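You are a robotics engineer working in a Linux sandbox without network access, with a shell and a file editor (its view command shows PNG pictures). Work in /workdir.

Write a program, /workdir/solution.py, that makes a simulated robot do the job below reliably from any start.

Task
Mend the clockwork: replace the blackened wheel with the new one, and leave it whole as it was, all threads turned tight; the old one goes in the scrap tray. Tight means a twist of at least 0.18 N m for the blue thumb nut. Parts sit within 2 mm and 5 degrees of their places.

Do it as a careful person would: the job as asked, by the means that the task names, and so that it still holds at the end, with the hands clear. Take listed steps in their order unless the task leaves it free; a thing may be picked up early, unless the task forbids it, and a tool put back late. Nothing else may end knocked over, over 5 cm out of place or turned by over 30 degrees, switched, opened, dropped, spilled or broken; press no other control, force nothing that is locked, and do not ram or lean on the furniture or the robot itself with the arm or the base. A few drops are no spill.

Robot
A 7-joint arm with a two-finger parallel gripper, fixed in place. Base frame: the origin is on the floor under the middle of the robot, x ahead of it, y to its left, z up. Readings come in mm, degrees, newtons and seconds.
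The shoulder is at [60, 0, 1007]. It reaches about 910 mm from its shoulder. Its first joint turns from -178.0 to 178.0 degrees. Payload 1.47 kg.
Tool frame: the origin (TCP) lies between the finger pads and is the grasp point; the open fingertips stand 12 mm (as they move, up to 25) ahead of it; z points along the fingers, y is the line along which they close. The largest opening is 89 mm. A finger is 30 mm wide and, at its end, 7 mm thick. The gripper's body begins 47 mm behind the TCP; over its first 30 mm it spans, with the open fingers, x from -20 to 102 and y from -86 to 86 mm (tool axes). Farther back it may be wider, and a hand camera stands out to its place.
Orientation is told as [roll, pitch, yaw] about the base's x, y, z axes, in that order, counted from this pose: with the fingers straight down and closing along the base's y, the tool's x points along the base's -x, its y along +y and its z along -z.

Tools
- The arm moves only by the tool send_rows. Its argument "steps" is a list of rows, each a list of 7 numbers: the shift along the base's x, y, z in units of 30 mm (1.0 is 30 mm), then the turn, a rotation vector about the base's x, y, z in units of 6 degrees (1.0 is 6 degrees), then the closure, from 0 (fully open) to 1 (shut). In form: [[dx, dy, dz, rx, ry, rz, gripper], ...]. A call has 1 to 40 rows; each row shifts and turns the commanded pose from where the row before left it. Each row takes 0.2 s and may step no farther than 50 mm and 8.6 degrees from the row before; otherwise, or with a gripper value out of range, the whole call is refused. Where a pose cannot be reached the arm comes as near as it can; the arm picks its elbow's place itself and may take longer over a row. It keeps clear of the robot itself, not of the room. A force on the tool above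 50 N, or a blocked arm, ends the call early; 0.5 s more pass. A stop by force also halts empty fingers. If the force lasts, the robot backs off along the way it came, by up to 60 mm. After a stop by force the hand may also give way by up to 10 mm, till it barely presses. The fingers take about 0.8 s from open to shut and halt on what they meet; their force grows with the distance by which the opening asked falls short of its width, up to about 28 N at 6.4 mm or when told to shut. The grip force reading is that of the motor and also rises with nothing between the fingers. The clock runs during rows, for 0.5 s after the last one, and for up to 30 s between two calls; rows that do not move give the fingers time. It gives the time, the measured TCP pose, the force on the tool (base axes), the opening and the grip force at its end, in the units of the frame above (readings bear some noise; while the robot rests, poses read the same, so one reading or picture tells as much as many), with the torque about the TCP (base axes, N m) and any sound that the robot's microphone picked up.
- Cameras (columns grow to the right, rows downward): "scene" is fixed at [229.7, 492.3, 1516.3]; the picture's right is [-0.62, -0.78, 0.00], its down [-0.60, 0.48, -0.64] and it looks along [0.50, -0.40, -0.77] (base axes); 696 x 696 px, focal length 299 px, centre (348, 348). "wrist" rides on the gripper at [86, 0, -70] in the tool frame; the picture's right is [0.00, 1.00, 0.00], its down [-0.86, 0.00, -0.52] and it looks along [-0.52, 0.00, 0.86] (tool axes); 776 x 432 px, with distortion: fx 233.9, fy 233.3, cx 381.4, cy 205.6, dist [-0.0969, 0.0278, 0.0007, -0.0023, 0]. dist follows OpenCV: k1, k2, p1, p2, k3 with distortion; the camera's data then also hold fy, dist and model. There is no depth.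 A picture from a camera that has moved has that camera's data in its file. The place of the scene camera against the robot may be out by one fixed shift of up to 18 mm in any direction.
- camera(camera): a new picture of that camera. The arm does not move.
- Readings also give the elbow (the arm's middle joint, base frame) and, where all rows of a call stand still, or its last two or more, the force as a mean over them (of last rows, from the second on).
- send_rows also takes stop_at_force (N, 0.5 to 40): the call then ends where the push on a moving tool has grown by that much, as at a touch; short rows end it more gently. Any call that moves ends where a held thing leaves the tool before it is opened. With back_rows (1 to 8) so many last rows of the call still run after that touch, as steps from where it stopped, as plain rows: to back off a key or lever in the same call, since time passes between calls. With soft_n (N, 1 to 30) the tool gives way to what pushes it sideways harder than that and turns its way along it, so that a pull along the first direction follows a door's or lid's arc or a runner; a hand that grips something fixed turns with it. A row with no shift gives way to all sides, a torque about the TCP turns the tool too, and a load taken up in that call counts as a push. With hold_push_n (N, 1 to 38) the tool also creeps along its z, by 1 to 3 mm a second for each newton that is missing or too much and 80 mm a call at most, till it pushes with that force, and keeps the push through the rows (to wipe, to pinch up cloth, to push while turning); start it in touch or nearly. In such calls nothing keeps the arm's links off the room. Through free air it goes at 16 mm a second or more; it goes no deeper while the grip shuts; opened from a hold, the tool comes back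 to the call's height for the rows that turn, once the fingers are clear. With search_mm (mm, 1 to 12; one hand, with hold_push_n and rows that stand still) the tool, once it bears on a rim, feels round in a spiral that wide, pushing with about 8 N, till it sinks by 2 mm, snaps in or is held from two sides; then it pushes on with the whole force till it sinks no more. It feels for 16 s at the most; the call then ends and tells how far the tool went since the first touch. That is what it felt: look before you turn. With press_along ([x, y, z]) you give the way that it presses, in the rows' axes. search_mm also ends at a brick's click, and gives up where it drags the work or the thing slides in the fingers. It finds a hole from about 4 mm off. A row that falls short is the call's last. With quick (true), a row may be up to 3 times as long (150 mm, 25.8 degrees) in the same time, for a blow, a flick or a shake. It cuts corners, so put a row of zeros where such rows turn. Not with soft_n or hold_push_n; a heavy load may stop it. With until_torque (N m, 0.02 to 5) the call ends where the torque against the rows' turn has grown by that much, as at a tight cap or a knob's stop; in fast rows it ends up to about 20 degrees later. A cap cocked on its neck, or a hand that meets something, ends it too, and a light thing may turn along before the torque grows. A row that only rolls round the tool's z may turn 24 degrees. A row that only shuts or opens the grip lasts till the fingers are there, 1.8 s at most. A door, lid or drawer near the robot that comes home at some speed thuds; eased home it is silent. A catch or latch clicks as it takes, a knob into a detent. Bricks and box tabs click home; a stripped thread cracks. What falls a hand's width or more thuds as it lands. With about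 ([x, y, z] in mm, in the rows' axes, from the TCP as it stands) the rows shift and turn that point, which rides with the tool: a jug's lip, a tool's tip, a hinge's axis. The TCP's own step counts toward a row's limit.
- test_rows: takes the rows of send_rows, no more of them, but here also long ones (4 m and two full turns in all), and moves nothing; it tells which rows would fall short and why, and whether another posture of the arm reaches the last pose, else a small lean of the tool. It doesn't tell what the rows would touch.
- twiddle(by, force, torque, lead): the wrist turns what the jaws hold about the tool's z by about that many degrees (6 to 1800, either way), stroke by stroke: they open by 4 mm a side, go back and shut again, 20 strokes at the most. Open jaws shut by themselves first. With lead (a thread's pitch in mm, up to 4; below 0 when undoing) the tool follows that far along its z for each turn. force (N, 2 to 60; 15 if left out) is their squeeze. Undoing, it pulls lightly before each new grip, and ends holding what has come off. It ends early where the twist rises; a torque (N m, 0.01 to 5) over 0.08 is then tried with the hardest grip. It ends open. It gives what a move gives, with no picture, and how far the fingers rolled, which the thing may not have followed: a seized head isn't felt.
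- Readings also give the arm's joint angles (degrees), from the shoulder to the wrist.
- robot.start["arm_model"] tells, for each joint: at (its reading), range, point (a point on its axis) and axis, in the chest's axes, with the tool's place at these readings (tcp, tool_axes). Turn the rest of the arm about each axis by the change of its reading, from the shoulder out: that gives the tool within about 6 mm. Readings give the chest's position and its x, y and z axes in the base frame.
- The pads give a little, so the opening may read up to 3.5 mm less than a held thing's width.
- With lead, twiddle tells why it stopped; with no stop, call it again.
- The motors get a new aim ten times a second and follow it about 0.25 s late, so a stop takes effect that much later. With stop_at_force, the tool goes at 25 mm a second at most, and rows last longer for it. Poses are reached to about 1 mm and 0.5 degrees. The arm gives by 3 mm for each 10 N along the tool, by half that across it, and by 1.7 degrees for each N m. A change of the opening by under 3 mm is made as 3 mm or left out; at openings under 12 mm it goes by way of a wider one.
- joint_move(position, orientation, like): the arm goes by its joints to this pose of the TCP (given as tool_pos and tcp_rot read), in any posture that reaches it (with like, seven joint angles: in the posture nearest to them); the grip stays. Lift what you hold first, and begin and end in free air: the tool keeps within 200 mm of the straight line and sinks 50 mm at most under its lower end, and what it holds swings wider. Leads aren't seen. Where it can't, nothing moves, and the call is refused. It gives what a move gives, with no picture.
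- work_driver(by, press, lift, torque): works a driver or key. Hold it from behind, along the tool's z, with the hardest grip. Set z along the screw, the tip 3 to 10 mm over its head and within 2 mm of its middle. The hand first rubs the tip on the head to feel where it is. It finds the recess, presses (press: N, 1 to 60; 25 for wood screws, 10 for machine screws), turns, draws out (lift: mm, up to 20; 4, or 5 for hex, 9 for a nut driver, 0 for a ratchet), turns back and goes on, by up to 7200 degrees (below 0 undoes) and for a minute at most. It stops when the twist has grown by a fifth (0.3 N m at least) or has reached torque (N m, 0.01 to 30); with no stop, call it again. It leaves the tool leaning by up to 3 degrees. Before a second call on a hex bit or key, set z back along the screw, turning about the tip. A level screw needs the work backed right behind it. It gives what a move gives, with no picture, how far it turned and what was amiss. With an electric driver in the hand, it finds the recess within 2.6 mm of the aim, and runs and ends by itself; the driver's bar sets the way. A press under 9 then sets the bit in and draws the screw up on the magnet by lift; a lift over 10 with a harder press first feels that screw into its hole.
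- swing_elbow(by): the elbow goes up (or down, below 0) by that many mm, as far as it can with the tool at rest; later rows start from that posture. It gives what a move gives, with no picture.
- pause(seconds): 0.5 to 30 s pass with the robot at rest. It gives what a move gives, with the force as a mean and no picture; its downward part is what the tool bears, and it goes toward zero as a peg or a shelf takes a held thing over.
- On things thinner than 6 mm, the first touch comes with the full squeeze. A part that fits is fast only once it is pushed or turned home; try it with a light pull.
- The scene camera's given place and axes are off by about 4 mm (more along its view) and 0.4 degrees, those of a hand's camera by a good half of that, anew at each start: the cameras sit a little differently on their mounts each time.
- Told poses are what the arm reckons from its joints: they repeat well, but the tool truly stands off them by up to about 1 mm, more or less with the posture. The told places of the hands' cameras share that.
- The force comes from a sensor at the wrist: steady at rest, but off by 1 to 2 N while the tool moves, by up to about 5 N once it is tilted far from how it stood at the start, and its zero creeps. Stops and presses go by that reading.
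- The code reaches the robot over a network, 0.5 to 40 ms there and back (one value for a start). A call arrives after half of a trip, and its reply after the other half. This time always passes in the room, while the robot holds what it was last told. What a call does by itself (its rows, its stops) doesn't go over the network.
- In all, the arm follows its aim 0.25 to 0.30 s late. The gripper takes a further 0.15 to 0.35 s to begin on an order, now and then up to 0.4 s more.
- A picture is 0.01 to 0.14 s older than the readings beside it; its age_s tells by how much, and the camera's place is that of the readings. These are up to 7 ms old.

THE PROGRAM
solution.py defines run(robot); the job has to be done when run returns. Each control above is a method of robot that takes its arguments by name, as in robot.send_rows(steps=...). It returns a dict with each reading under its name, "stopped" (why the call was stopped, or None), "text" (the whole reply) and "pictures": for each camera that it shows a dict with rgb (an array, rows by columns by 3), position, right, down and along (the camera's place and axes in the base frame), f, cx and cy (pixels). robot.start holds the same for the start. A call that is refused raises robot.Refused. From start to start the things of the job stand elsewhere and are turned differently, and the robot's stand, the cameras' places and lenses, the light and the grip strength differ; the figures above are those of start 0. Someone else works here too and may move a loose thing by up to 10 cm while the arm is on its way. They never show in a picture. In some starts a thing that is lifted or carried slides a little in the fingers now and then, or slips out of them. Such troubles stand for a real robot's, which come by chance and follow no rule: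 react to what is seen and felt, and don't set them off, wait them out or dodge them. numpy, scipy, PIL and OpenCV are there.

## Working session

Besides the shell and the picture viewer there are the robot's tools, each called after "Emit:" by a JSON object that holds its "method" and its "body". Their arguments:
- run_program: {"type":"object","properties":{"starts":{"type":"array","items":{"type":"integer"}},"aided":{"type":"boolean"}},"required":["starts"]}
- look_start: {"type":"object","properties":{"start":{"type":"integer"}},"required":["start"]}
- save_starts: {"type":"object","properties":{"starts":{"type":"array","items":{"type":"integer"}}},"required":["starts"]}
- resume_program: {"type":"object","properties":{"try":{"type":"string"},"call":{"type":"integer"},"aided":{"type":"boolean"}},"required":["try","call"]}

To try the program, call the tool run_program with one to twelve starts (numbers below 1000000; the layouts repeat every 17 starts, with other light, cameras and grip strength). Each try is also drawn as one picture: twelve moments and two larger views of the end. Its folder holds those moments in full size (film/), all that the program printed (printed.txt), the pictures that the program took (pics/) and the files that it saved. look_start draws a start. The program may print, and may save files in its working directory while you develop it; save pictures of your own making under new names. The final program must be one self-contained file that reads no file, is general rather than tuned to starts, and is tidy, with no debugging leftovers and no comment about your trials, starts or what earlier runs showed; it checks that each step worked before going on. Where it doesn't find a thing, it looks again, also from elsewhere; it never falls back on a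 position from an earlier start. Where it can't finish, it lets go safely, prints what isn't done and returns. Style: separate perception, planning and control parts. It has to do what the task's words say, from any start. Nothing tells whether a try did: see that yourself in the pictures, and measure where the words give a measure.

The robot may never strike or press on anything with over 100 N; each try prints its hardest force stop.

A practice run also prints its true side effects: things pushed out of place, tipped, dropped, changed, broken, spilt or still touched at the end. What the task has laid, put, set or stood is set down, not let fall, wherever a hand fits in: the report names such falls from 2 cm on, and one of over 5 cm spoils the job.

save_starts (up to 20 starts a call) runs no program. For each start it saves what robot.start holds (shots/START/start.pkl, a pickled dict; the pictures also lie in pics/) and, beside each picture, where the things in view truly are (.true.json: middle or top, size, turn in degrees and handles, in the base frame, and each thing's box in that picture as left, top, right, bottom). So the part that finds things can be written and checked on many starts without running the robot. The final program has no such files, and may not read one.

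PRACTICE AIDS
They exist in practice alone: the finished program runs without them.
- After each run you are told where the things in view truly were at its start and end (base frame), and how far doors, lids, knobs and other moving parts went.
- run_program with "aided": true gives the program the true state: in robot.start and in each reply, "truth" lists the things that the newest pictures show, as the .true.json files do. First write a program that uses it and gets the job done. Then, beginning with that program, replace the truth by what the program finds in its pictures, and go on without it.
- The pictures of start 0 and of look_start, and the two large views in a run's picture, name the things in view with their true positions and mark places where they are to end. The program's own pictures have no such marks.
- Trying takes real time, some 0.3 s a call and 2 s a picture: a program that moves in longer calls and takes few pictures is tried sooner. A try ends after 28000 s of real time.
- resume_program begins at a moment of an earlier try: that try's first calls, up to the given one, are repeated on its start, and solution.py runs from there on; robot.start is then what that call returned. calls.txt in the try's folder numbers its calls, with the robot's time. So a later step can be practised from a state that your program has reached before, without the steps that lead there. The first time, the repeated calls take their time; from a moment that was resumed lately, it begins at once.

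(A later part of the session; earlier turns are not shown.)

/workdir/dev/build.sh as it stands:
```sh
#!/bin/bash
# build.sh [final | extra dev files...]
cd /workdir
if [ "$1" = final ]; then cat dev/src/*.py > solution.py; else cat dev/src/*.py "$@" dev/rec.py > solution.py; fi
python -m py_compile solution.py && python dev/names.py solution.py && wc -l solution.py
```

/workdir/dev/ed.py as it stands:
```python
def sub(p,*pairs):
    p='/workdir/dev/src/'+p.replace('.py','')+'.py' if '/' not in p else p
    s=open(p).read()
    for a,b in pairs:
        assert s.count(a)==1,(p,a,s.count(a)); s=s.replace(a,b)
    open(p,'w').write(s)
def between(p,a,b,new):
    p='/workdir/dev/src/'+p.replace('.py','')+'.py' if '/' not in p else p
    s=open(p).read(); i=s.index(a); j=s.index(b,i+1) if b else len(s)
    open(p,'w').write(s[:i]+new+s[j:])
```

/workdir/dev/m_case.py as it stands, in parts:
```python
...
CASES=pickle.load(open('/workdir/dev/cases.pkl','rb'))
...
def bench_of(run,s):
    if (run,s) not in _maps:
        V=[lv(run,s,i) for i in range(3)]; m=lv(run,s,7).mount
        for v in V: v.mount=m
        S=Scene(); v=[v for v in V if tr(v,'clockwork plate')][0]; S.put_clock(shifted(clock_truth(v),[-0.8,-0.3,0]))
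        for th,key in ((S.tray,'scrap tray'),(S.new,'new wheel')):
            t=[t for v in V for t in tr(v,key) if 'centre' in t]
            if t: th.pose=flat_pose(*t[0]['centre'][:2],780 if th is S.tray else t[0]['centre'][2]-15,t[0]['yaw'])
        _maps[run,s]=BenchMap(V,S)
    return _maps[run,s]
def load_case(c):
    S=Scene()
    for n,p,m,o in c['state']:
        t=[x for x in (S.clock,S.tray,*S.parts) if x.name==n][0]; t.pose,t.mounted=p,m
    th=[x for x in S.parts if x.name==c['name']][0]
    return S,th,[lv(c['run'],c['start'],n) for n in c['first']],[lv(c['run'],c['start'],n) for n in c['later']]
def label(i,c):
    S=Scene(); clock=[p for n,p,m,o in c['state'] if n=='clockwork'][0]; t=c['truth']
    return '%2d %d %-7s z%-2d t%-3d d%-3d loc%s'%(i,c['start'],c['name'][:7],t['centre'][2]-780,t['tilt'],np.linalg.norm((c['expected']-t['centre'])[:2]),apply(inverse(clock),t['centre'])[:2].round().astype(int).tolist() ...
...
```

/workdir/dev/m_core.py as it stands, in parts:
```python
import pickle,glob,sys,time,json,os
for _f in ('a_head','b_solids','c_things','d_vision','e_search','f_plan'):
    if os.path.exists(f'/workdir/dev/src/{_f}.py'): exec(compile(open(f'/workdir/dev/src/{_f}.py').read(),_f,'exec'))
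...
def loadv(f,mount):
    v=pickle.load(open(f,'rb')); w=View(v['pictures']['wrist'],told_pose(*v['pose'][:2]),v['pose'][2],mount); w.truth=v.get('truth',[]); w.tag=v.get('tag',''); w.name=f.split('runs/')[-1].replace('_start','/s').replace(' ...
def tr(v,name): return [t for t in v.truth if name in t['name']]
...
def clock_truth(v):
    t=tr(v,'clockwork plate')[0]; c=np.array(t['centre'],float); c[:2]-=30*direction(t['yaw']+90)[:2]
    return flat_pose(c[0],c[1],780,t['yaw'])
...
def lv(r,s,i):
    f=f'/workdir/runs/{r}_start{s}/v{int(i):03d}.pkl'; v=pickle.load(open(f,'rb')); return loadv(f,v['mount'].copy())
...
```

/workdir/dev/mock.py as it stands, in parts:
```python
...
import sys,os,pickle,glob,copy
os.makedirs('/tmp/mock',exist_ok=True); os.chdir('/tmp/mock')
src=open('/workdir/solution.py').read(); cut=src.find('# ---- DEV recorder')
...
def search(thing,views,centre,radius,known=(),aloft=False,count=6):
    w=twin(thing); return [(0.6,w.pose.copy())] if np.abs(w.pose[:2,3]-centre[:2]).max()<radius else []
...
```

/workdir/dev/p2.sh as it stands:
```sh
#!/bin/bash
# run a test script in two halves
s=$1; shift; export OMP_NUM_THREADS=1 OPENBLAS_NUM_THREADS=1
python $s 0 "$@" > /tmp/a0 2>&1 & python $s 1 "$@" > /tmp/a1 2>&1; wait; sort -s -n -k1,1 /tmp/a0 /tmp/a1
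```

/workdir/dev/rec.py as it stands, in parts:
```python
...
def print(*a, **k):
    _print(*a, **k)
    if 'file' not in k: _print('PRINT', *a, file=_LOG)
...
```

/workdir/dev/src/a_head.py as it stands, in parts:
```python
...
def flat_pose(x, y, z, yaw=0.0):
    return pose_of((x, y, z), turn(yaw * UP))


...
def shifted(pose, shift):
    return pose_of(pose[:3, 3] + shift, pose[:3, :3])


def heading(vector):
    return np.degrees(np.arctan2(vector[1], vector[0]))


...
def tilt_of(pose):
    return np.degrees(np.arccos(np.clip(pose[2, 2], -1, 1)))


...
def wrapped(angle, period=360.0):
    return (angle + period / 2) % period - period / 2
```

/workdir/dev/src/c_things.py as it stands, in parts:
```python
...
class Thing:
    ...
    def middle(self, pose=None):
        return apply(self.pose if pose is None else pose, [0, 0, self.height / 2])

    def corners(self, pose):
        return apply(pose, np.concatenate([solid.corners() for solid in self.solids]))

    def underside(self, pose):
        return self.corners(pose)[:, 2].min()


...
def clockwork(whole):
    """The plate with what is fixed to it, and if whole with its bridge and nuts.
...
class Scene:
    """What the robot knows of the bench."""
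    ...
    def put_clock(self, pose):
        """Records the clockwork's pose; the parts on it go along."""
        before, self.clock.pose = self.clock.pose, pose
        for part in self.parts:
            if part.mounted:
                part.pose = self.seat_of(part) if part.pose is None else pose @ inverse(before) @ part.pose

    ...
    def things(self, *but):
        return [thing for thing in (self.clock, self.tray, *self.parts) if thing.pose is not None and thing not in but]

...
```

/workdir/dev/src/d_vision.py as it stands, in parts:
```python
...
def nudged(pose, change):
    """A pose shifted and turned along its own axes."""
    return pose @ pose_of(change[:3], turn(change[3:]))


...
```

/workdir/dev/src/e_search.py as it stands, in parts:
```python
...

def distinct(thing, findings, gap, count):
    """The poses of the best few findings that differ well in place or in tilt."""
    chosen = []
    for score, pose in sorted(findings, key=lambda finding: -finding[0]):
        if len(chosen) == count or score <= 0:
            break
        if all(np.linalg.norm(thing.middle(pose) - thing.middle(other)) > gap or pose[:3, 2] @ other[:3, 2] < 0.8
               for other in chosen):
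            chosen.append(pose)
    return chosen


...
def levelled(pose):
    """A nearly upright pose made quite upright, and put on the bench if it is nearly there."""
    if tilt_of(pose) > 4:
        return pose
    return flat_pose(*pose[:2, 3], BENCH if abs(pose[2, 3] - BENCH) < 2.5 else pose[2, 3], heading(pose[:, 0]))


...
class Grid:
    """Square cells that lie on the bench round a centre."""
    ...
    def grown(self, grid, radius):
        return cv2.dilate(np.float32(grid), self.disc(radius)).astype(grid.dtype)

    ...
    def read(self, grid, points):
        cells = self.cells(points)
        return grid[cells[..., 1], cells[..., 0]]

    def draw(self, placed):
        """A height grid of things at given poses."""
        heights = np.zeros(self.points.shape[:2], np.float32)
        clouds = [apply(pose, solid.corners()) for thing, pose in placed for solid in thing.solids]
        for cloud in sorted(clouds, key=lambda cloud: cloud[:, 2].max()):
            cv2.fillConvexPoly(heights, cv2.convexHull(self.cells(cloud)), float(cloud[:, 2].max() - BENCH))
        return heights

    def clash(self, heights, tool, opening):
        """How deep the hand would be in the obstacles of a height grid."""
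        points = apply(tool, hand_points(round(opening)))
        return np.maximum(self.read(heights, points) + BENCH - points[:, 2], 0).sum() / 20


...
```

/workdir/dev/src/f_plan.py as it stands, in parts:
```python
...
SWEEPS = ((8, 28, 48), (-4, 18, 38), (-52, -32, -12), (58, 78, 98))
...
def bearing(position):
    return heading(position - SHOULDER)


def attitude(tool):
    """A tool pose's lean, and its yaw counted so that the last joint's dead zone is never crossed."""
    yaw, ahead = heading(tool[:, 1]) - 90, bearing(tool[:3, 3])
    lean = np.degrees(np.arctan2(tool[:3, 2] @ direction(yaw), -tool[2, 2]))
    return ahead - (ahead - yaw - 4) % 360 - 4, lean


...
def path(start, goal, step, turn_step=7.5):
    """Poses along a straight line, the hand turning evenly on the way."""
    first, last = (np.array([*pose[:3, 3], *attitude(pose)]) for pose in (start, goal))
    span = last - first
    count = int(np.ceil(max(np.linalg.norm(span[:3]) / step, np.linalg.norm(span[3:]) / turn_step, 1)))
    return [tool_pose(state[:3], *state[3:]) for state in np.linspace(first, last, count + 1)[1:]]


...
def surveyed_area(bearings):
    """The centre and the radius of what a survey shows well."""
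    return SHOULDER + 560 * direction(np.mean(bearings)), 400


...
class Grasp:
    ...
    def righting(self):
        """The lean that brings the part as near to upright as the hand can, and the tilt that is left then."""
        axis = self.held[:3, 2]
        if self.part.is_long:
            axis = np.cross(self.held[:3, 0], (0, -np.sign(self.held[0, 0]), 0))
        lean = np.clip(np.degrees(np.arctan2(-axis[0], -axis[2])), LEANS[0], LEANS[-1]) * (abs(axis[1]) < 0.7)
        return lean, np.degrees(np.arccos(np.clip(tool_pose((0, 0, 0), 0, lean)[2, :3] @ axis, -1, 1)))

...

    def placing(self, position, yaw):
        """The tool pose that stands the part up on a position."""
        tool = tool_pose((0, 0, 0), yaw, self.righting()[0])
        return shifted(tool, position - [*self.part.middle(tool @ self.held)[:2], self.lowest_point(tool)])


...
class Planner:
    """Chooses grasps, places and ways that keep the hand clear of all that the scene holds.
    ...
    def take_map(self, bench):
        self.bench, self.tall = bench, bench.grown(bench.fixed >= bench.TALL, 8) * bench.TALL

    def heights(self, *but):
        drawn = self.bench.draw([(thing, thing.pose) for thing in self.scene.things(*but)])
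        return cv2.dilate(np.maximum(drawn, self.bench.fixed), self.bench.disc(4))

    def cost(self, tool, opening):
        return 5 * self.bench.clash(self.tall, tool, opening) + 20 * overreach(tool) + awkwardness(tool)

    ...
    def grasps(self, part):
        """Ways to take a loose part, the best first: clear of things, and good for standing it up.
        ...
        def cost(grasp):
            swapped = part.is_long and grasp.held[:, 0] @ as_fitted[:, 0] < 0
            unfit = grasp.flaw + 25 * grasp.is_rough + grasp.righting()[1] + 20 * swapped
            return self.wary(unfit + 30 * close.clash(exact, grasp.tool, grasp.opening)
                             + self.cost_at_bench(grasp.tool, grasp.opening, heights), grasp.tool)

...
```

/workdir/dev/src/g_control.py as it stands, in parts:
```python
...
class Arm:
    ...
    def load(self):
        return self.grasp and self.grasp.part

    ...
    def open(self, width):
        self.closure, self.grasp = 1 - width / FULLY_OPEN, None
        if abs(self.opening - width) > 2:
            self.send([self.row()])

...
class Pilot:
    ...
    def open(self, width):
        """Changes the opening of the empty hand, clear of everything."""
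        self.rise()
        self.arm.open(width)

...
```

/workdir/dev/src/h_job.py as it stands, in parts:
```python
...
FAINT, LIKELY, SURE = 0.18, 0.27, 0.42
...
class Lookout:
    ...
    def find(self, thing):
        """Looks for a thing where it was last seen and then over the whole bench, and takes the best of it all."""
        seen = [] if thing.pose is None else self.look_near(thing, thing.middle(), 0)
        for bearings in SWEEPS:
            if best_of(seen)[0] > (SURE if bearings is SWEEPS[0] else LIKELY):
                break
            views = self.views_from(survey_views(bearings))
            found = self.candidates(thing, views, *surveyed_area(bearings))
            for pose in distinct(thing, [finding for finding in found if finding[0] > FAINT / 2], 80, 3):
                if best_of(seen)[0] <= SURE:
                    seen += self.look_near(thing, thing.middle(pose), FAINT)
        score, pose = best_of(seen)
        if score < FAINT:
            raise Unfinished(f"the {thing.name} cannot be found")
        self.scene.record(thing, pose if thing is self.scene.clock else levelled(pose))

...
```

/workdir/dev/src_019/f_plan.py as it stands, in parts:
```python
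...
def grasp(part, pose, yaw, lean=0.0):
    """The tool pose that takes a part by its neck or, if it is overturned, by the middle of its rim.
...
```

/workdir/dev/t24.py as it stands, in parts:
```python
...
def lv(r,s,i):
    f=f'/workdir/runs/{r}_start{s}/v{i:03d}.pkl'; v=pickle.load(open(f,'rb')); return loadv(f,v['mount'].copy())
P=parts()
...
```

```bash
cd /workdir; export OMP_NUM_THREADS=1; cp -r dev/src dev/src_020a
(for a in "2 2" "5 3" "9 4"; do echo "== $a"; python dev/mock.py $a 0.008 2>&1 | tail -32; done) > /tmp/m1 &
(for a in "12 5" "13 6" "16 7"; do echo "== $a"; sed 's#/tmp/mock#/tmp/mock2#g' dev/mock.py > /tmp/mock_b.py; python /tmp/mock_b.py $a 0.008 2>&1 | tail -32; done) > /tmp/m2; wait; cat /tmp/m1 /tmp/m2 | grep -v "took a twist" | cut -c1-150
```

```text
== 2 2
Setback: the bridge is not where it was.
Setback: the second thumb nut slipped out of the fingers.
   grip second thumb nut 180 lean -56 w 24.9
Setback: the second thumb nut slipped out of the fingers.
   grip second thumb nut 180 lean -56 w 24.9
Setback: the second thumb nut slipped out of the fingers.
Setback: the second thumb nut slipped out of the fingers.
   grip second thumb nut 90 lean 28 w 24.8
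Setback: the second thumb nut slipped out of the fingers.
The clockwork is mended, and the blackened wheel lies in the scrap tray.
END t 839 [] True [-29, -29] [ 0. -0.]
== 5 3
   grip new wheel 180 lean 28 w 51.2
Setback: the new wheel slipped out of the fingers.
   grip new wheel 132 lean 28 w 50.8
   tumble 50 -> 16 gap -0.0 lean -56
   grip new wheel 16 lean 16 w 11.4
Setback: the silver wheel slipped out of the fingers.
   grip silver wheel 54 lean -24 w 11.5
Setback: the bridge is not where it was.
   grip bridge 90 lean 0 w 7.5
Setback: the bridge slipped out of the fingers.
   grip bridge 90 lean 0 w 7.5
Setback: the bridge slipped out of the fingers.
   grip bridge 90 lean 0 w 7.5
   tumble 90 -> 90 gap -0.0 lean 0
   toppled
Setback: the first thumb nut slipped out of the fingers.
Setback: the second thumb nut is not where it was.
   grip second thumb nut 90 lean -56 w 15.5
Setback: the second thumb nut slipped out of the fingers.
Setback: the second thumb nut slipped out of the fingers.
Setback: the second thumb nut is not where it was.
   grip second thumb nut 90 lean 28 w 24.8
   tumble 6 -> 0 gap 17.9 lean -56
Setback: the second thumb nut slipped out of the fingers.
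   grip second thumb nut 90 lean -56 w 24.8
Setback: the second thumb nut slipped out of the fingers.
   grip second thumb nut 90 lean -42 w 26.6
   tumble 25 -> 0 gap 3.8 lean 28
The clockwork is mended, and the blackened wheel lies in the scrap tray.
END t 1637 [] True [-29, -29] [-0. -0.]
== 9 4
   tumble 96 -> 132 gap -0.0 lean -56
   grip new wheel 132 lean 28 w 51.2
   tumble 48 -> 16 gap -0.0 lean -56
   grip new wheel 16 lean 16 w 11.4
Setback: the new wheel slipped out of the fingers.
Setback: the new wheel slipped out of the fingers.
   grip new wheel 180 lean 14 w 51.2
   tumble 110 -> 132 gap -0.0 lean -56
   grip new wheel 132 lean 28 w 51.2
   tumble 48 -> 16 gap 0.0 lean -56
   grip new wheel 16 lean 16 w 11.4
Setback: the copper wheel is not where it was.
Setback: the copper wheel slipped out of the fingers.
   grip copper wheel 180 lean -56 w 46.6
   tumble 96 -> 138 gap 0.0 lean 28
   grip copper wheel 138 lean -56 w 46.6
Setback: the copper wheel slipped out of the fingers.
   grip copper wheel 33 lean -4 w 11.5
Setback: the copper wheel slipped out of the fingers.
   grip copper wheel 33 lean 24 w 11.5
Setback: the second thumb nut is not where it was.
Setback: the second thumb nut slipped out of the fingers.
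   grip second thumb nut 90 lean -56 w 15.2
   tumble 114 -> 90 gap 0.0 lean 0
   grip second thumb nut 90 lean 28 w 26.6
Setback: the second thumb nut slipped out of the fingers.
   grip second thumb nut 180 lean 0 w 24.8
Setback: the second thumb nut slipped out of the fingers.
The clockwork is mended, and the blackened wheel lies in the scrap tray.
END t 1530 [] True [-29, -29] [-0. -0.]
== 12 5
Setback: the second thumb nut slipped out of the fingers.
Setback: the second thumb nut slipped out of the fingers.
   grip second thumb nut 90 lean 0 w 26.5
   tumble 44 -> 0 gap 10.2 lean -56
Setback: the silver wheel slipped out of the fingers.
   grip new wheel 16 lean -28 w 15.5
   tumble 16 -> 16 gap 0.0 lean -28
Setback: the fingers missed the silver wheel.
   grip new wheel 16 lean 28 w 15.5
   tumble 16 -> 16 gap 0.0 lean 28
Setback: the fingers missed the silver wheel.
   grip silver wheel 54 lean -14 w 22.6
   tumble 55 -> 54 gap 0.0 lean 0
Setback: the new wheel is not where it was.
   grip new wheel 16 lean 16 w 11.5
   grip silver wheel 54 lean -28 w 11.4
Setback: the silver wheel slipped out of the fingers.
   grip silver wheel 146 lean 0 w 41.0
Setback: the silver wheel slipped out of the fingers.
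Setback: the silver wheel slipped out of the fingers.
   grip silver wheel 180 lean 28 w 41.0
   tumble 96 -> 54 gap 5.6 lean -56
   grip silver wheel 54 lean 24 w 11.5
Setback: the bridge is not where it was.
The clockwork is mended, and the blackened wheel lies in the scrap tray.
END t 1100 [] True [-29, -29] [-0.  0.]
== 13 6
Setback: the copper wheel slipped out of the fingers.
Setback: the copper wheel slipped out of the fingers.
   grip copper wheel 33 lean -16 w 11.5
   grip copper wheel 138 lean -56 w 46.4
   tumble 55 -> 33 gap 0.0 lean 28
   grip copper wheel 33 lean -32 w 11.4
Setback: the silver wheel is not where it was.
Setback: the silver wheel slipped out of the fingers.
   grip silver wheel 180 lean 14 w 41.0
   tumble 110 -> 146 gap -0.0 lean -56
   grip silver wheel 146 lean 14 w 41.0
   tumble 76 -> 54 gap -0.0 lean -56
   grip silver wheel 54 lean 0 w 41.0
Setback: the silver wheel slipped out of the fingers.
   grip silver wheel 146 lean 0 w 38.8
Setback: the silver wheel slipped out of the fingers.
   grip silver wheel 180 lean -56 w 41.0
   tumble 96 -> 54 gap -0.0 lean 28
   grip silver wheel 54 lean -52 w 11.5
Setback: the silver wheel slipped out of the fingers.
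Setback: the bridge is not where it was.
   grip first thumb nut 90 lean 0 w 16.0
Setback: the bridge slipped out of the fingers.
Setback: the bridge slipped out of the fingers.
   grip first thumb nut 90 lean 0 w 2.6
Setback: the bridge slipped out of the fingers.
Setback: the first thumb nut is not where it was.
Setback: the second thumb nut is not where it was.
The clockwork is mended, and the blackened wheel lies in the scrap tray.
END t 1950 [] True [-29, -29] [0. 0.]
== 16 7
   grip silver wheel 54 lean 0 w 36.6
Setback: the blackened wheel slipped out of the fingers.
   grip blackened wheel 16 lean 16 w 11.5
Setback: the blackened wheel slipped out of the fingers.
   grip blackened wheel 132 lean 28 w 50.8
Setback: the blackened wheel slipped out of the fingers.
   grip copper wheel 138 lean 14 w 46.6
   tumble 68 -> 33 gap -0.0 lean -56
   grip copper wheel 33 lean 28 w 11.3
Setback: the copper wheel slipped out of the fingers.
   grip silver wheel 54 lean 0 w 23.3
   tumble 54 -> 54 gap -0.0 lean 0
Setback: the fingers missed the copper wheel.
   grip silver wheel 54 lean 0 w 22.9
   tumble 54 -> 54 gap 0.0 lean 0
Setback: the fingers missed the copper wheel.
   grip silver wheel 54 lean 0 w 23.3
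   tumble 54 -> 54 gap -0.0 lean 0
Setback: the fingers missed the copper wheel.
   grip silver wheel 54 lean 0 w 16.5
   tumble 54 -> 54 gap -0.0 lean 0
Setback: the fingers missed the copper wheel.
   grip silver wheel 54 lean 0 w 13.5
CRASH AssertionError(('reach', array([754.2511643 ,  92.32319646, 942.65713657])))
Stopped: ('reach', array([754.2511643 ,  92.32319646, 942.65713657])). Not done: fit the copper wheel; fit the silver wheel; fit the bridge; fit the f
CRASH AssertionError(('reach', array([751.78050435,  93.33121508, 946.31713657])))
While withdrawing: ('reach', array([751.78050435,  93.33121508, 946.31713657])).
CRASH AssertionError(('dropped', np.float64(109.21999999998957)))
While withdrawing: ('dropped', np.float64(109.21999999998957)).
CRASH AssertionError(('dropped', np.float64(109.21999999998957)))
While withdrawing: ('dropped', np.float64(109.21999999998957)).
END t 927 [('copper', False), ('silver', False), ('bridge', False), ('first ', False), ('second', False)] True [2153, 2153] [-64. -24.]
```

```bash
cd /workdir; export OMP_NUM_THREADS=1; grep -n "CRASH" -B14 /tmp/mock2/log.txt | grep -v "STATE\|File\|\^\^" | cut -c1-200 | head -20; grep -n "reach" -B32 /tmp/mock2/log.txt | grep "^[0-9]*-#\|GRASP\|STEP" | head -12 | cut -c1-180
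cat > /tmp/e4.py <<'EOF'
exec(open('/workdir/dev/ed.py').read())
sub('f_plan',('''    def placing(self, position, yaw):''','''    def fall(self):
        """How far the part has to drop when it is let go over the bench."""
        return self.part.underside(self.placing(np.zeros(3), 0) @ self.held)

    def placing(self, position, yaw):'''),
("grasp.righting()[1] + 20 * swapped","grasp.righting()[1] + 1.5 * grasp.fall() + 20 * swapped"))
EOF
python /tmp/e4.py
cat > dev/t38.py <<'EOF'
# offline grasp planning on the drop cases
exec(open('/workdir/dev/m_case.py').read())
sel=[int(a) for a in sys.argv[2:]] or range(len(CASES))
for i in list(sel)[int(sys.argv[1])::2]:
    c=CASES[i]
    if c['pose'] is None: continue
    S,th,F,Lt=load_case(c); p=c['pose']
    if th.is_long and tilt_of(p)>90: p=nudged(p,[0,0,8,180,0,0])
    th.pose,th.mounted=levelled(p),False; P=Planner(S); P.take_map(bench_of(c['run'],c['start'])); t0=time.time()
    G=P.grasps(th); g=G[0]; dt=time.time()-t0
    close=Grid(th.middle(),260,1.0); exact=close.grown(close.draw([(t,t.pose) for t in S.things(th)]),2)
    print(label(i,c),'| %s w%.0f o%.0f flaw%.0f'%('rough' if g.is_rough else 'SQUARE',g.width,g.opening,g.flaw),'lean %.0f'%attitude(g.tool)[1],'right %.0f left %.0f'%g.righting(),'fall %.0f'%g.fall(),'exact %.1f map %.0f cost %.0f'%(close.clash(exact,g.tool,g.opening),P.bench.clash(P.heights(th),g.tool,g.opening),P.cost(g.tool,g.opening)),'%.0fs'%dt,flush=True)
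EOF
dev/p2.sh dev/t38.py
```

```text
1-STEP survey 
2-#1 jump<survey<_pers t 0 [594.74, 75.15, 1070.0] [-0.0, 15.0, -172.0] F [0, 0, 0] T [0, 0, 0] op 88.7 0 j7 0  
3-#2 move<survey<_pers t 0.7 [594.75, 75.16, 1070.0] [-0.0, 15.0, -172.0] F [0, 0, 0] T [0, 0, 0] op 88.7 0 j7 0  
4-#3 SNAP 0 look<survey<_pers
5-#4 move<survey<_pers t 2.4 [536.79, 253.51, 1070.0] [0.0, 15.0, -152.0] F [0, 0, 0] T [0, 0, 0] op 88.7 0 j7 0  
6-#5 SNAP 1 look<survey<_pers
7-#6 move<survey<_pers t 4.1 [421.33, 401.3, 1070.0] [0.0, 15.0, -132.0] F [0, 0, 0] T [0, 0, 0] op 88.7 0 j7 0  
8-#7 SNAP 2 look<survey<_pers
11-#9 move<travel<views_from t 5.4 [341.04, 312.12, 1070.0] [0.0, 0.0, -132.0] F [0, 0, 0] T [0, 0, 0] op 88.7 0 j7 0  
12-#10 move<travel<views_from t 8.1 [617.12, 124.44, 905.0] [0.0, 0.0, -137.41] F [0, 0, 0] T [0, 0, 0] op 88.7 0 j7 0  
13-#11 move<travel<views_from t 9.4 [734.24, 150.59, 905.0] [0.0, 0.0, -137.41] F [0, 0, 0] T [0, 0, 0] op 88.7 0 j7 0  
14-#12 SNAP 3 look<views_from<survey
 0 200 first t z6  t180 d57  loc[-160, 50] | rough w25 o37 flaw23 lean 14 right -56 left 110 fall 1 exact 0.0 map 0 cost 1 1s
 1 200 first t z12 t90  d6   loc[-111, 138] | rough w25 o37 flaw16 lean -56 right 28 left 5 fall 7 exact 0.0 map 0 cost 3 1s
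 2 200 first t z6  t0   d1   loc[-130, 110] | SQUARE w25 o37 flaw0 lean 0 right -0 left 0 fall 0 exact 0.0 map 0 cost 0 2s
 3 200 second  z47 t68  d31  loc[39, 27] | rough w25 o37 flaw18 lean 8 right -56 left 4 fall -0 exact 0.0 map 1 cost 2 1s
 4 201 bridge  z32 t97  d29  loc[-59, -51] | rough w9 o21 flaw0 lean 16 right -0 left 0 fall 0 exact 0.0 map 0 cost 1 1s
 5 202 first t z6  t0   d38  loc[-119, 32] | SQUARE w25 o37 flaw0 lean 0 right -0 left 0 fall 0 exact 0.0 map 0 cost 0 1s
 6 202 second  z38 t145 d26  loc[61, 34] | rough w25 o34 flaw67 lean 0 right -56 left 91 fall 7 exact 2.4 map 7 cost 11 1s
 7 203 first t z6  t0   d23  loc[-119, 151] | SQUARE w25 o37 flaw0 lean 0 right -0 left 0 fall 0 exact 0.0 map 0 cost 0 2s
 8 203 second  z45 t25  d33  loc[46, 26] | rough w25 o34 flaw62 lean -28 right -52 left 0 fall -0 exact 8.7 map 14 cost 3 1s
 9 204 second  z12 t90  d8   loc[-301, 43] | rough w25 o37 flaw13 lean 28 right -56 left 7 fall 18 exact 0.0 map 0 cost 2 1s
10 204 bridge  z51 t10  d31  loc[-13, 36] | rough w17 o29 flaw3 lean -4 right 4 left 0 fall 0 exact 0.0 map 0 cost 0 1s
11 204 silver  z15 t53  d77  loc[-131, 16] | rough w12 o24 flaw8 lean 28 right -25 left 0 fall -0 exact 0.0 map 0 cost 3 1s
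12 204 copper  z68 t0   d37  loc[-9, 0] | rough w12 o24 flaw0 lean 0 right -0 left 0 fall 0 exact 0.0 map 0 cost 0 2s
13 204 new whe z15 t0   d3   loc[-171, 60] | SQUARE w12 o24 flaw0 lean 0 right -0 left 0 fall 0 exact 0.0 map 0 cost 0 1s
14 205 first t z6  t0   d20  loc[-125, 106] | SQUARE w25 o37 flaw0 lean 0 right -0 left 0 fall 0 exact 0.0 map 0 cost 0 1s
15 205 bridge  z45 t118 d26  loc[-3, 32] | rough w14 o26 flaw7 lean 0 right -2 left 0 fall -0 exact 0.0 map 0 cost 1 1s
16 206 second  z6  t0   d33  loc[-104, 139] | SQUARE w25 o37 flaw0 lean 0 right -0 left 0 fall 0 exact 0.0 map 0 cost 0 2s
17 206 bridge  z4  t0   d67  loc[11, 141] | rough w16 o28 flaw1 lean 4 right 4 left 0 fall 0 exact 0.0 map 0 cost 1 1s
18 206 silver  z46 t121 d37  loc[39, 34] | rough w41 o53 flaw15 lean 0 right -56 left 67 fall -0 exact 0.0 map 0 cost 2 1s
19 206 silver  z15 t54  d1   loc[-375, 103] | rough w12 o24 flaw7 lean 28 right -25 left 0 fall -0 exact 0.0 map 0 cost 2 1s
21 207 bridge  z43 t13  d21  loc[-2, 26] | rough w17 o29 flaw9 lean 4 right 3 left 0 fall 0 exact 0.0 map 2 cost 1 1s
22 207 silver  z47 t105 d30  loc[28, 34] | rough w41 o53 flaw14 lean 28 right -56 left 21 fall 6 exact 0.0 map 0 cost 2 1s
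23 207 silver  z15 t0   d5   loc[-174, 249] | SQUARE w12 o24 flaw0 lean 0 right -0 left 0 fall 0 exact 0.0 map 0 cost 0 2s
24 207 copper  z41 t0   d30  loc[66, 32] | rough w12 o24 flaw0 lean 0 right -0 left 0 fall 0 exact 0.0 map 0 cost 0 1s
25 207 new whe z41 t0   d47  loc[-74, 84] | rough w12 o24 flaw0 lean 0 right -0 left 0 fall 0 exact 0.0 map 0 cost 0 1s
26 207 silver  z15 t52  d58  loc[-74, 109] | rough w12 o24 flaw7 lean 28 right -23 left 0 fall -0 exact 0.0 map 0 cost 2 1s
27 207 silver  z15 t51  d14  loc[-67, 237] | rough w12 o24 flaw8 lean 24 right -26 left 0 fall -0 exact 0.0 map 0 cost 1 1s
28 207 bridge  z4  t0   d80  loc[12, 127] | rough w16 o28 flaw6 lean -4 right -4 left 0 fall 0 exact 0.0 map 1 cost 1 1s
29 207 first t z32 t0   d44  loc[63, 91] | rough w25 o37 flaw0 lean 0 right -0 left 0 fall 0 exact 0.0 map 0 cost 1 2s
30 208 second  z6  t180 d161 loc[47, 187] | rough w25 o37 flaw36 lean 28 right -56 left 97 fall 4 exact 0.9 map 5 cost 2 1s
31 208 second  z12 t90  d5   loc[-192, 168] | rough w25 o37 flaw10 lean 28 right -56 left 6 fall 9 exact 0.0 map 0 cost 1 1s
32 208 silver  z15 t0   d13  loc[-100, 153] | SQUARE w12 o24 flaw0 lean 0 right -0 left 0 fall 0 exact 0.0 map 0 cost 0 2s
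33 208 copper  z41 t0   d39  loc[71, 50] | rough w12 o24 flaw0 lean 0 right -0 left 0 fall 0 exact 0.0 map 0 cost 0 1s
34 208 new whe z67 t24  d23  loc[-47, 16] | rough w12 o24 flaw0 lean 24 right 0 left 0 fall -0 exact 0.0 map 0 cost 2 1s
35 208 copper  z15 t136 d94  loc[133, 7] | rough w42 o54 flaw69 lean 14 right -56 left 78 fall 0 exact 0.0 map 0 cost 1 1s
36 208 copper  z15 t0   d11  loc[-250, 194] | SQUARE w12 o24 flaw0 lean 0 right -0 left 0 fall 0 exact 0.0 map 0 cost 0 2s
37 208 bridge  z4  t0   d96  loc[24, 164] | rough w16 o28 flaw5 lean 0 right -0 left 0 fall -0 exact 0.0 map 0 cost 0 1s
38 208 second  z6  t0   d73  loc[-34, 132] | SQUARE w25 o37 flaw0 lean 0 right -0 left 0 fall 0 exact 0.0 map 0 cost 0 1s
39 209 second  z71 t0   d32  loc[46, -4] | rough w25 o37 flaw0 lean 0 right -0 left 0 fall 0 exact 0.0 map 0 cost 0 2s
40 209 bridge  z4  t180 d37  loc[-166, -2] | rough w17 o29 flaw0 lean 0 right -0 left 0 fall 0 exact 0.0 map 0 cost 0 1s
41 209 bridge  z24 t166 d94  loc[-360, -24] | rough w16 o28 flaw7 lean -16 right -3 left 0 fall -0 exact 0.0 map 0 cost 1 1s
42 209 blacken z40 t131 d38  loc[-48, -24] | rough w51 o63 flaw68 lean 14 right -56 left 63 fall 0 exact 0.0 map 0 cost 13 1s
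43 209 blacken z16 t7   d41  loc[-74, -66] | rough w12 o24 flaw1 lean 4 right -3 left 0 fall -0 exact 0.0 map 0 cost 1 1s
44 209 copper  z15 t0   d42  loc[-146, -12] | SQUARE w12 o24 flaw0 lean 0 right -0 left 0 fall 0 exact 0.0 map 0 cost 0 1s
45 209 silver  z43 t65  d47  loc[-68, 28] | rough w38 o50 flaw37 lean 0 right -56 left 27 fall 0 exact 0.0 map 1 cost 1 1s
46 210 first t z12 t90  d100 loc[-173, 40] | rough w27 o39 flaw24 lean 14 right -56 left 24 fall 0 exact 0.0 map 0 cost 18 1s
47 211 bridge  z79 t0   d33  loc[-15, -1] | rough w16 o28 flaw0 lean 0 right 0 left 0 fall -0 exact 0.0 map 0 cost 0 1s
48 211 silver  z16 t146 d24  loc[-138, -1] | rough w41 o53 flaw52 lean 0 right -56 left 92 fall 0 exact 0.0 map 0 cost 3 0s
```

```bash
cd /workdir; export OMP_NUM_THREADS=1; grep -v "STATE" /tmp/mock2/log.txt | grep -n -m1 -B14 -A22 "Traceback" | cut -c1-200 | grep -v "\^\^"
cat > dev/t37.py <<'EOF'
# survey-range search with the new scan
exec(open('/workdir/dev/m_case.py').read())
runs=[('011',s) for s in range(17) if os.path.exists(f'/workdir/runs/011_start{s}/v002.pkl')]+[('018',s) for s in (137,138,142,147,149,151,141,145,139,152,148,144)]+[('019',s) for s in range(200,212)]
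for k,(r,s) in list(enumerate(runs))[int(sys.argv[1])::2]:
    V=[loadv(f'/workdir/runs/{r}_start{s}/v{i:03d}.pkl',np.zeros(6)) for i in range(3)]; area=surveyed_area(SWEEPS[0]); t0=time.time()
    R=search(clockwork(True),V,*area,count=3); v=[v for v in V if tr(v,'clockwork plate')][0]; T=clock_truth(v)
    E=[np.linalg.norm((p-T)[:2,3])+abs(wrapped(heading(p[:,0])-heading(T[:,0]))) for _,p in R]
    o='%2d %s/%-3d clock %.2f e%.0f false %.2f %.0fs'%(k,r,s,R[0][0],E[0],max([x[0] for x,e in zip(R,E) if e>20],default=0),time.time()-t0)
    S=Scene(); S.put_clock(R[0][1])
    if r!='011':
        m=lv(r,s,7).mount
        for v in V: v.mount=m
        S.put_clock(shifted(T,[-.8,-.3,0]))
    for th,key in ((S.tray,'scrap tray'),(S.new,'new wheel')):
        t0=time.time(); R=search(th,V,*area,S.things(th)); t=[t for v in V for t in tr(v,key) if 'centre' in t][0]
        E=[np.linalg.norm((th.middle(p)-t['centre'])[:2]) for _,p in R]; th.pose=R[0][1]
        o+=' | %s %.2f e%.0f t%.0f/%d false %.2f %.0fs'%(key[:3],R[0][0],E[0],tilt_of(R[0][1]),t['tilt'],max([x[0] for x,e in zip(R,E) if e>20],default=0),time.time()-t0)
    print(o,flush=True)
EOF
timeout 560 dev/p2.sh dev/t37.py
```

```text
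1176-#920 feel<approach<pick_up t 905.2 [545.45, 177.8, 845.14] [-0.0, 0.0, -123.24] F [0, 0, 0] T [0, 0, 0] op 20.5 0 j7 0  
1177-#921 SNAP 162 look<check<pick_up
1178-    confirm ['copper wheel'] (0.60, [546.7 177.  780. ] y26.8 t0.0)  ERR [0. 0. 0.] tilt 0 0.0s
1179-   GRASP copper wheel  w11.5 o20.5 flaw6 yaw -123 lean 0 right -0 left 0 [545.4 177.8 822.1]
1180-#922 feel<grip<_gr t 906.9 [545.44, 177.8, 822.1] [-0.0, 0.0, -123.24] F [0, 0, 0] T [0, 0, 0] op 20.5 0 j7 0  
1181-PRINT    grip silver wheel 54 lean 0 w 13.5
1182-#923 shut<grip<_gr t 907.6 [545.44, 177.8, 822.1] [-0.0, 0.0, -123.24] F [0, 0, 0] T [0, 0, 0] op 13.536442604612262 0 j7 0  
1183-#924 feel<rise<travel t 911.7 [545.44, 177.8, 912.1] [-0.0, 0.0, -123.24] F [0, 0, 0] T [0, 0, 0] op 13.536442604612262 0 j7 0  
1184-#925 test_rows can_reach<travel<approach ok
1185-#926 move<travel<approach t 915.2 [670.25, 126.59, 912.1] [-0.0, 0.0, -14.52] F [0, 0, 0] T [0, 0, 0] op 13.536442604612262 0 j7 0  
1186-#927 feel<approach<insert t 916.5 [670.25, 126.6, 897.1] [-0.0, 0.0, -14.51] F [0, 0, 0] T [0, 0, 0] op 13.536442604612262 0 j7 0  
1187-#928 SNAP 163 look<check_clock<insert
1188-    track_clock [] (0.70, [670.2 126.6 780. ] y-14.5 t0.0)  0.0s
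1189-    in_hand ['copper wheel'] (0.60, [546.7 177.  780. ] y26.8 t0.0)  HELD [132.2  17.8 117.1] y138.7 t180.0 ERR [0. 0. 0.] tilt 0 0.0s
1190:Traceback (most recent call last):
1191-  File "rec", line 68, in _pers
1192-    else: s.T=T; continue
1193-  File "solution.py", line 1668, in persist
1194-  File "solution.py", line 1812, in install
1195-  File "solution.py", line 1838, in insert
1196-  File "solution.py", line 1366, in feel
1197-  File "solution.py", line 1350, in send
1198-  File "solution.py", line 1335, in call
1199-  File "rec", line 16, in f
1200-    def on_its_pin(s,p,v): return (0.6,twin(p).pose.copy()) if twin(p).mounted else (0.1,s.seat_of(p))
1202-  File "/tmp/mock_b.py", line 57, in send_rows
1203-    assert overreach(T)<10,('reach',T[:3,3]); assert 2<bearing(T[:3,3])-attitude(T)[0]<350
1205-AssertionError: ('reach', array([754.2511643 ,  92.32319646, 942.65713657]))
1206-PRINT Stopped: ('reach', array([754.2511643 ,  92.32319646, 942.65713657])). Not done: fit the copper wheel; fit the silver wheel; fit the bridge; fit the first thumb nut; fit the second thumb nu
1207-STEP put_away 
1208-#930 test_rows can_reach<first_in_reach<set_down ok
1209-Traceback (most recent call last):
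1210-  File "rec", line 68, in _pers
1211-    else: s.T=T; continue
1212-  File "solution.py", line 1668, in persist
```

```bash
pkill -f t37.py; sort -s -n -k1,1 /tmp/a0 /tmp/a1
```

```text
 0 011/1   clock 0.54 e2 false 0.20 23s | scr 0.71 e3 t0/0 false 0.34 4s | new 0.40 e2 t0/0 false 0.13 32s
 1 011/2   clock 0.71 e3 false 0.28 21s | scr 0.71 e2 t0/0 false 0.43 4s | new 0.46 e1 t8/0 false 0.24 31s
 2 011/3   clock 0.68 e1 false 0.25 23s | scr 0.65 e1 t0/0 false 0.53 4s | new 0.53 e1 t0/0 false 0.24 31s
 3 011/5   clock 0.63 e3 false 0.19 23s | scr 0.74 e3 t0/0 false 0.35 4s | new 0.49 e4 t0/0 false 0.18 28s
 4 011/9   clock 0.56 e8 false 0.24 22s | scr 0.67 e3 t0/0 false 0.32 4s | new 0.39 e4 t16/12 false 0.20 30s
 5 011/12  clock 0.74 e6 false 0.25 22s | scr 0.79 e4 t0/0 false 0.33 5s | new 0.57 e3 t0/0 false 0.18 29s
 6 011/13  clock 0.73 e3 false 0.24 23s | scr 0.72 e2 t0/0 false 0.35 5s | new 0.57 e2 t0/0 false 0.23 33s
 7 011/15  clock 0.70 e3 false 0.27 22s | scr 0.66 e3 t0/0 false 0.44 4s | new 0.40 e2 t16/0 false 0.23 33s
 8 011/16  clock 0.72 e5 false 0.21 23s | scr 0.71 e8 t0/0 false 0.44 4s | new 0.59 e6 t0/0 false 0.21 30s
 9 018/137 clock 0.73 e4 false 0.24 23s | scr 0.78 e2 t0/0 false 0.40 5s | new 0.56 e2 t0/0 false 0.12 29s
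10 018/138 clock 0.68 e4 false 0.28 22s | scr 0.71 e3 t0/0 false 0.43 5s | new 0.46 e1 t7/0 false 0.23 32s
11 018/142 clock 0.70 e5 false 0.23 23s | scr 0.76 e2 t0/0 false 0.40 5s | new 0.54 e1 t0/0 false 0.08 32s
12 018/147 clock 0.72 e4 false 0.21 21s | scr 0.73 e1 t0/0 false 0.31 4s | new 0.57 e1 t0/0 false 0.21 27s
13 018/149 clock 0.71 e3 false 0.23 21s | scr 0.70 e3 t0/0 false 0.39 4s | new 0.53 e2 t0/0 false 0.22 27s
14 018/151 clock 0.68 e5 false 0.22 21s | scr 0.70 e2 t0/0 false 0.39 4s | new 0.53 e1 t0/0 false 0.23 32s
15 018/141 clock 0.71 e1 false 0.21 19s | scr 0.70 e2 t0/0 false 0.39 4s | new 0.52 e1 t0/0 false 0.22 29s
16 018/145 clock 0.62 e4 false 0.19 25s | scr 0.70 e3 t0/0 false 0.32 5s | new 0.47 e2 t16/12 false 0.22 33s
17 018/139 clock 0.67 e4 false 0.24 24s | scr 0.67 e3 t0/0 false 0.55 5s | new 0.55 e2 t0/0 false 0.23 38s
```

```bash
cd /workdir; cat > dev/t39.py <<'EOF'
# far search for loose parts in later sweeps
exec(open('/workdir/dev/m_case.py').read())
jobs=[]
for r,s in (('018',147),('018',148),('018',152),('017',114),('017',124)):
    ids=[]
    for f in sorted(glob.glob(f'/workdir/runs/{r}_start{s}/v*.pkl'))[7:]:
        p=pickle.load(open(f,'rb'))['pose']
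        if p[0][2]>1060 and abs(bearing(np.array(p[0]))-8)<2: ids.append(int(f[-7:-4]))
    if ids: jobs.append((r,s,ids[0]))
n=0
for r,s,i in jobs:
    V=[lv(r,s,i+k) for k in range(3)]; B=bench_of(r,s); S=Scene(); v=[v for v in V if tr(v,'clockwork plate')][0]; S.clock.pose=shifted(clock_truth(v),[-.8,-.3,0]); 
    for th,key in ((S.nuts[0],'thumb nut'),(S.silver,'silver wheel'),(S.bridge,'bridge')):
        T={tuple(t['centre']):t for v in V for t in tr(v,key) if 'centre' in t and 770<t['centre'][2]<800}
        if not T: continue
        n+=1
        if n%2!=int(sys.argv[1]): continue
        t0=time.time(); th.pose=flat_pose(0,0,0); R=search(th,V,*surveyed_area(SWEEPS[0]),[S.clock]); R=[(sc-0.2*B.read(B.fixed>0,th.corners(p)).mean(),p) for sc,p in R]; R.sort(key=lambda x:-x[0])
        P=distinct(th,R,40,5); sc=lambda p:[x for x,q in R if q is p][0]
        print(n,r,s,key,[(t['tilt']) for t in T.values()],[('%.2f'%sc(p),int(min(np.linalg.norm((th.middle(p)-c)[:2]) for c in T))) for p in P],'%.0fs'%(time.time()-t0),flush=True)
EOF
timeout 560 dev/p2.sh dev/t39.py
```

```text
1 018 147 thumb nut [0, 0] [('0.79', 0), ('0.76', 0), ('0.71', 1), ('0.67', 0), ('0.38', 3)] 12s
2 018 147 bridge [0] [('0.58', 1), ('0.11', 333), ('0.08', 289), ('0.07', 324)] 26s
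3 018 148 thumb nut [0, 0] [('0.78', 1), ('0.77', 2), ('0.74', 2), ('0.73', 2), ('0.43', 1)] 13s
4 017 114 thumb nut [90, 0] [('0.78', 1), ('0.72', 1), ('0.51', 2), ('0.43', 2), ('0.40', 2)] 11s
5 017 114 bridge [0] [('0.59', 3), ('0.16', 348), ('0.15', 509), ('0.11', 482), ('0.11', 464)] 25s
6 017 124 thumb nut [0, 0] [('0.72', 1), ('0.70', 1), ('0.57', 1), ('0.56', 1), ('0.41', 4)] 12s
7 017 124 bridge [0] [('0.21', 2), ('0.18', 189), ('0.17', 259), ('0.16', 256), ('0.13', 319)] 23s
```

```bash
cd /workdir; cat > /tmp/e5.py <<'EOF'
exec(open('/workdir/dev/ed.py').read())
sub('e_search',('''def distinct(thing, findings, gap, count):
    """The poses of the best few findings that differ well in place or in tilt."""''','''def distinct(thing, findings, gap, count, least_score=0.0, by_tilt=True):
    """The poses of the best few findings that differ well in place, or else in tilt."""'''),
("if len(chosen) == count or score <= 0:","if len(chosen) == count or score <= least_score:"),
('''        if all(np.linalg.norm(thing.middle(pose) - thing.middle(other)) > gap or pose[:3, 2] @ other[:3, 2] < 0.8
               for other in chosen):''','''        if all(np.linalg.norm(thing.middle(pose) - thing.middle(other)) > gap
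               or (by_tilt and pose[:3, 2] @ other[:3, 2] < 0.8) for other in chosen):'''))
sub('h_job',("distinct(thing, [finding for finding in found if finding[0] > FAINT / 2], 80, 3):","distinct(thing, found, 80, 3, FAINT, by_tilt=False):"))
EOF
python /tmp/e5.py; dev/build.sh dev/x_drop.py; export OMP_NUM_THREADS=1; python dev/mock.py 1 3 2>&1 | tail -22
```

```text
2075 solution.py
Setback: the new wheel slipped out of the fingers (DEV).
   grip new wheel 180 lean 28 w 51.2
   tumble 96 -> 132 gap -0.0 lean -56
   grip new wheel 132 lean 14 w 51.2
   tumble 62 -> 16 gap -0.0 lean -56
   grip new wheel 16 lean 16 w 11.5
   grip copper wheel 138 lean 28 w 46.4
   tumble 55 -> 33 gap -0.0 lean -56
   grip copper wheel 33 lean 24 w 11.5
Setback: the copper wheel slipped out of the fingers (DEV).
   grip copper wheel 138 lean -56 w 44.9
   tumble 60 -> 33 gap 0.0 lean 28
   grip copper wheel 33 lean -32 w 11.3
Setback: the silver wheel slipped out of the fingers (DEV).
   grip silver wheel 146 lean 28 w 41.0
   tumble 62 -> 54 gap 0.0 lean -56
   grip silver wheel 54 lean 0 w 41.0
The first thumb nut took a twist of 0.45 N m.
Setback: the second thumb nut slipped out of the fingers (DEV).
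The second thumb nut took a twist of 0.45 N m.
The clockwork is mended, and the blackened wheel lies in the scrap tray.
END t 1110 [] True [-29, -29] [0. 0.]
```

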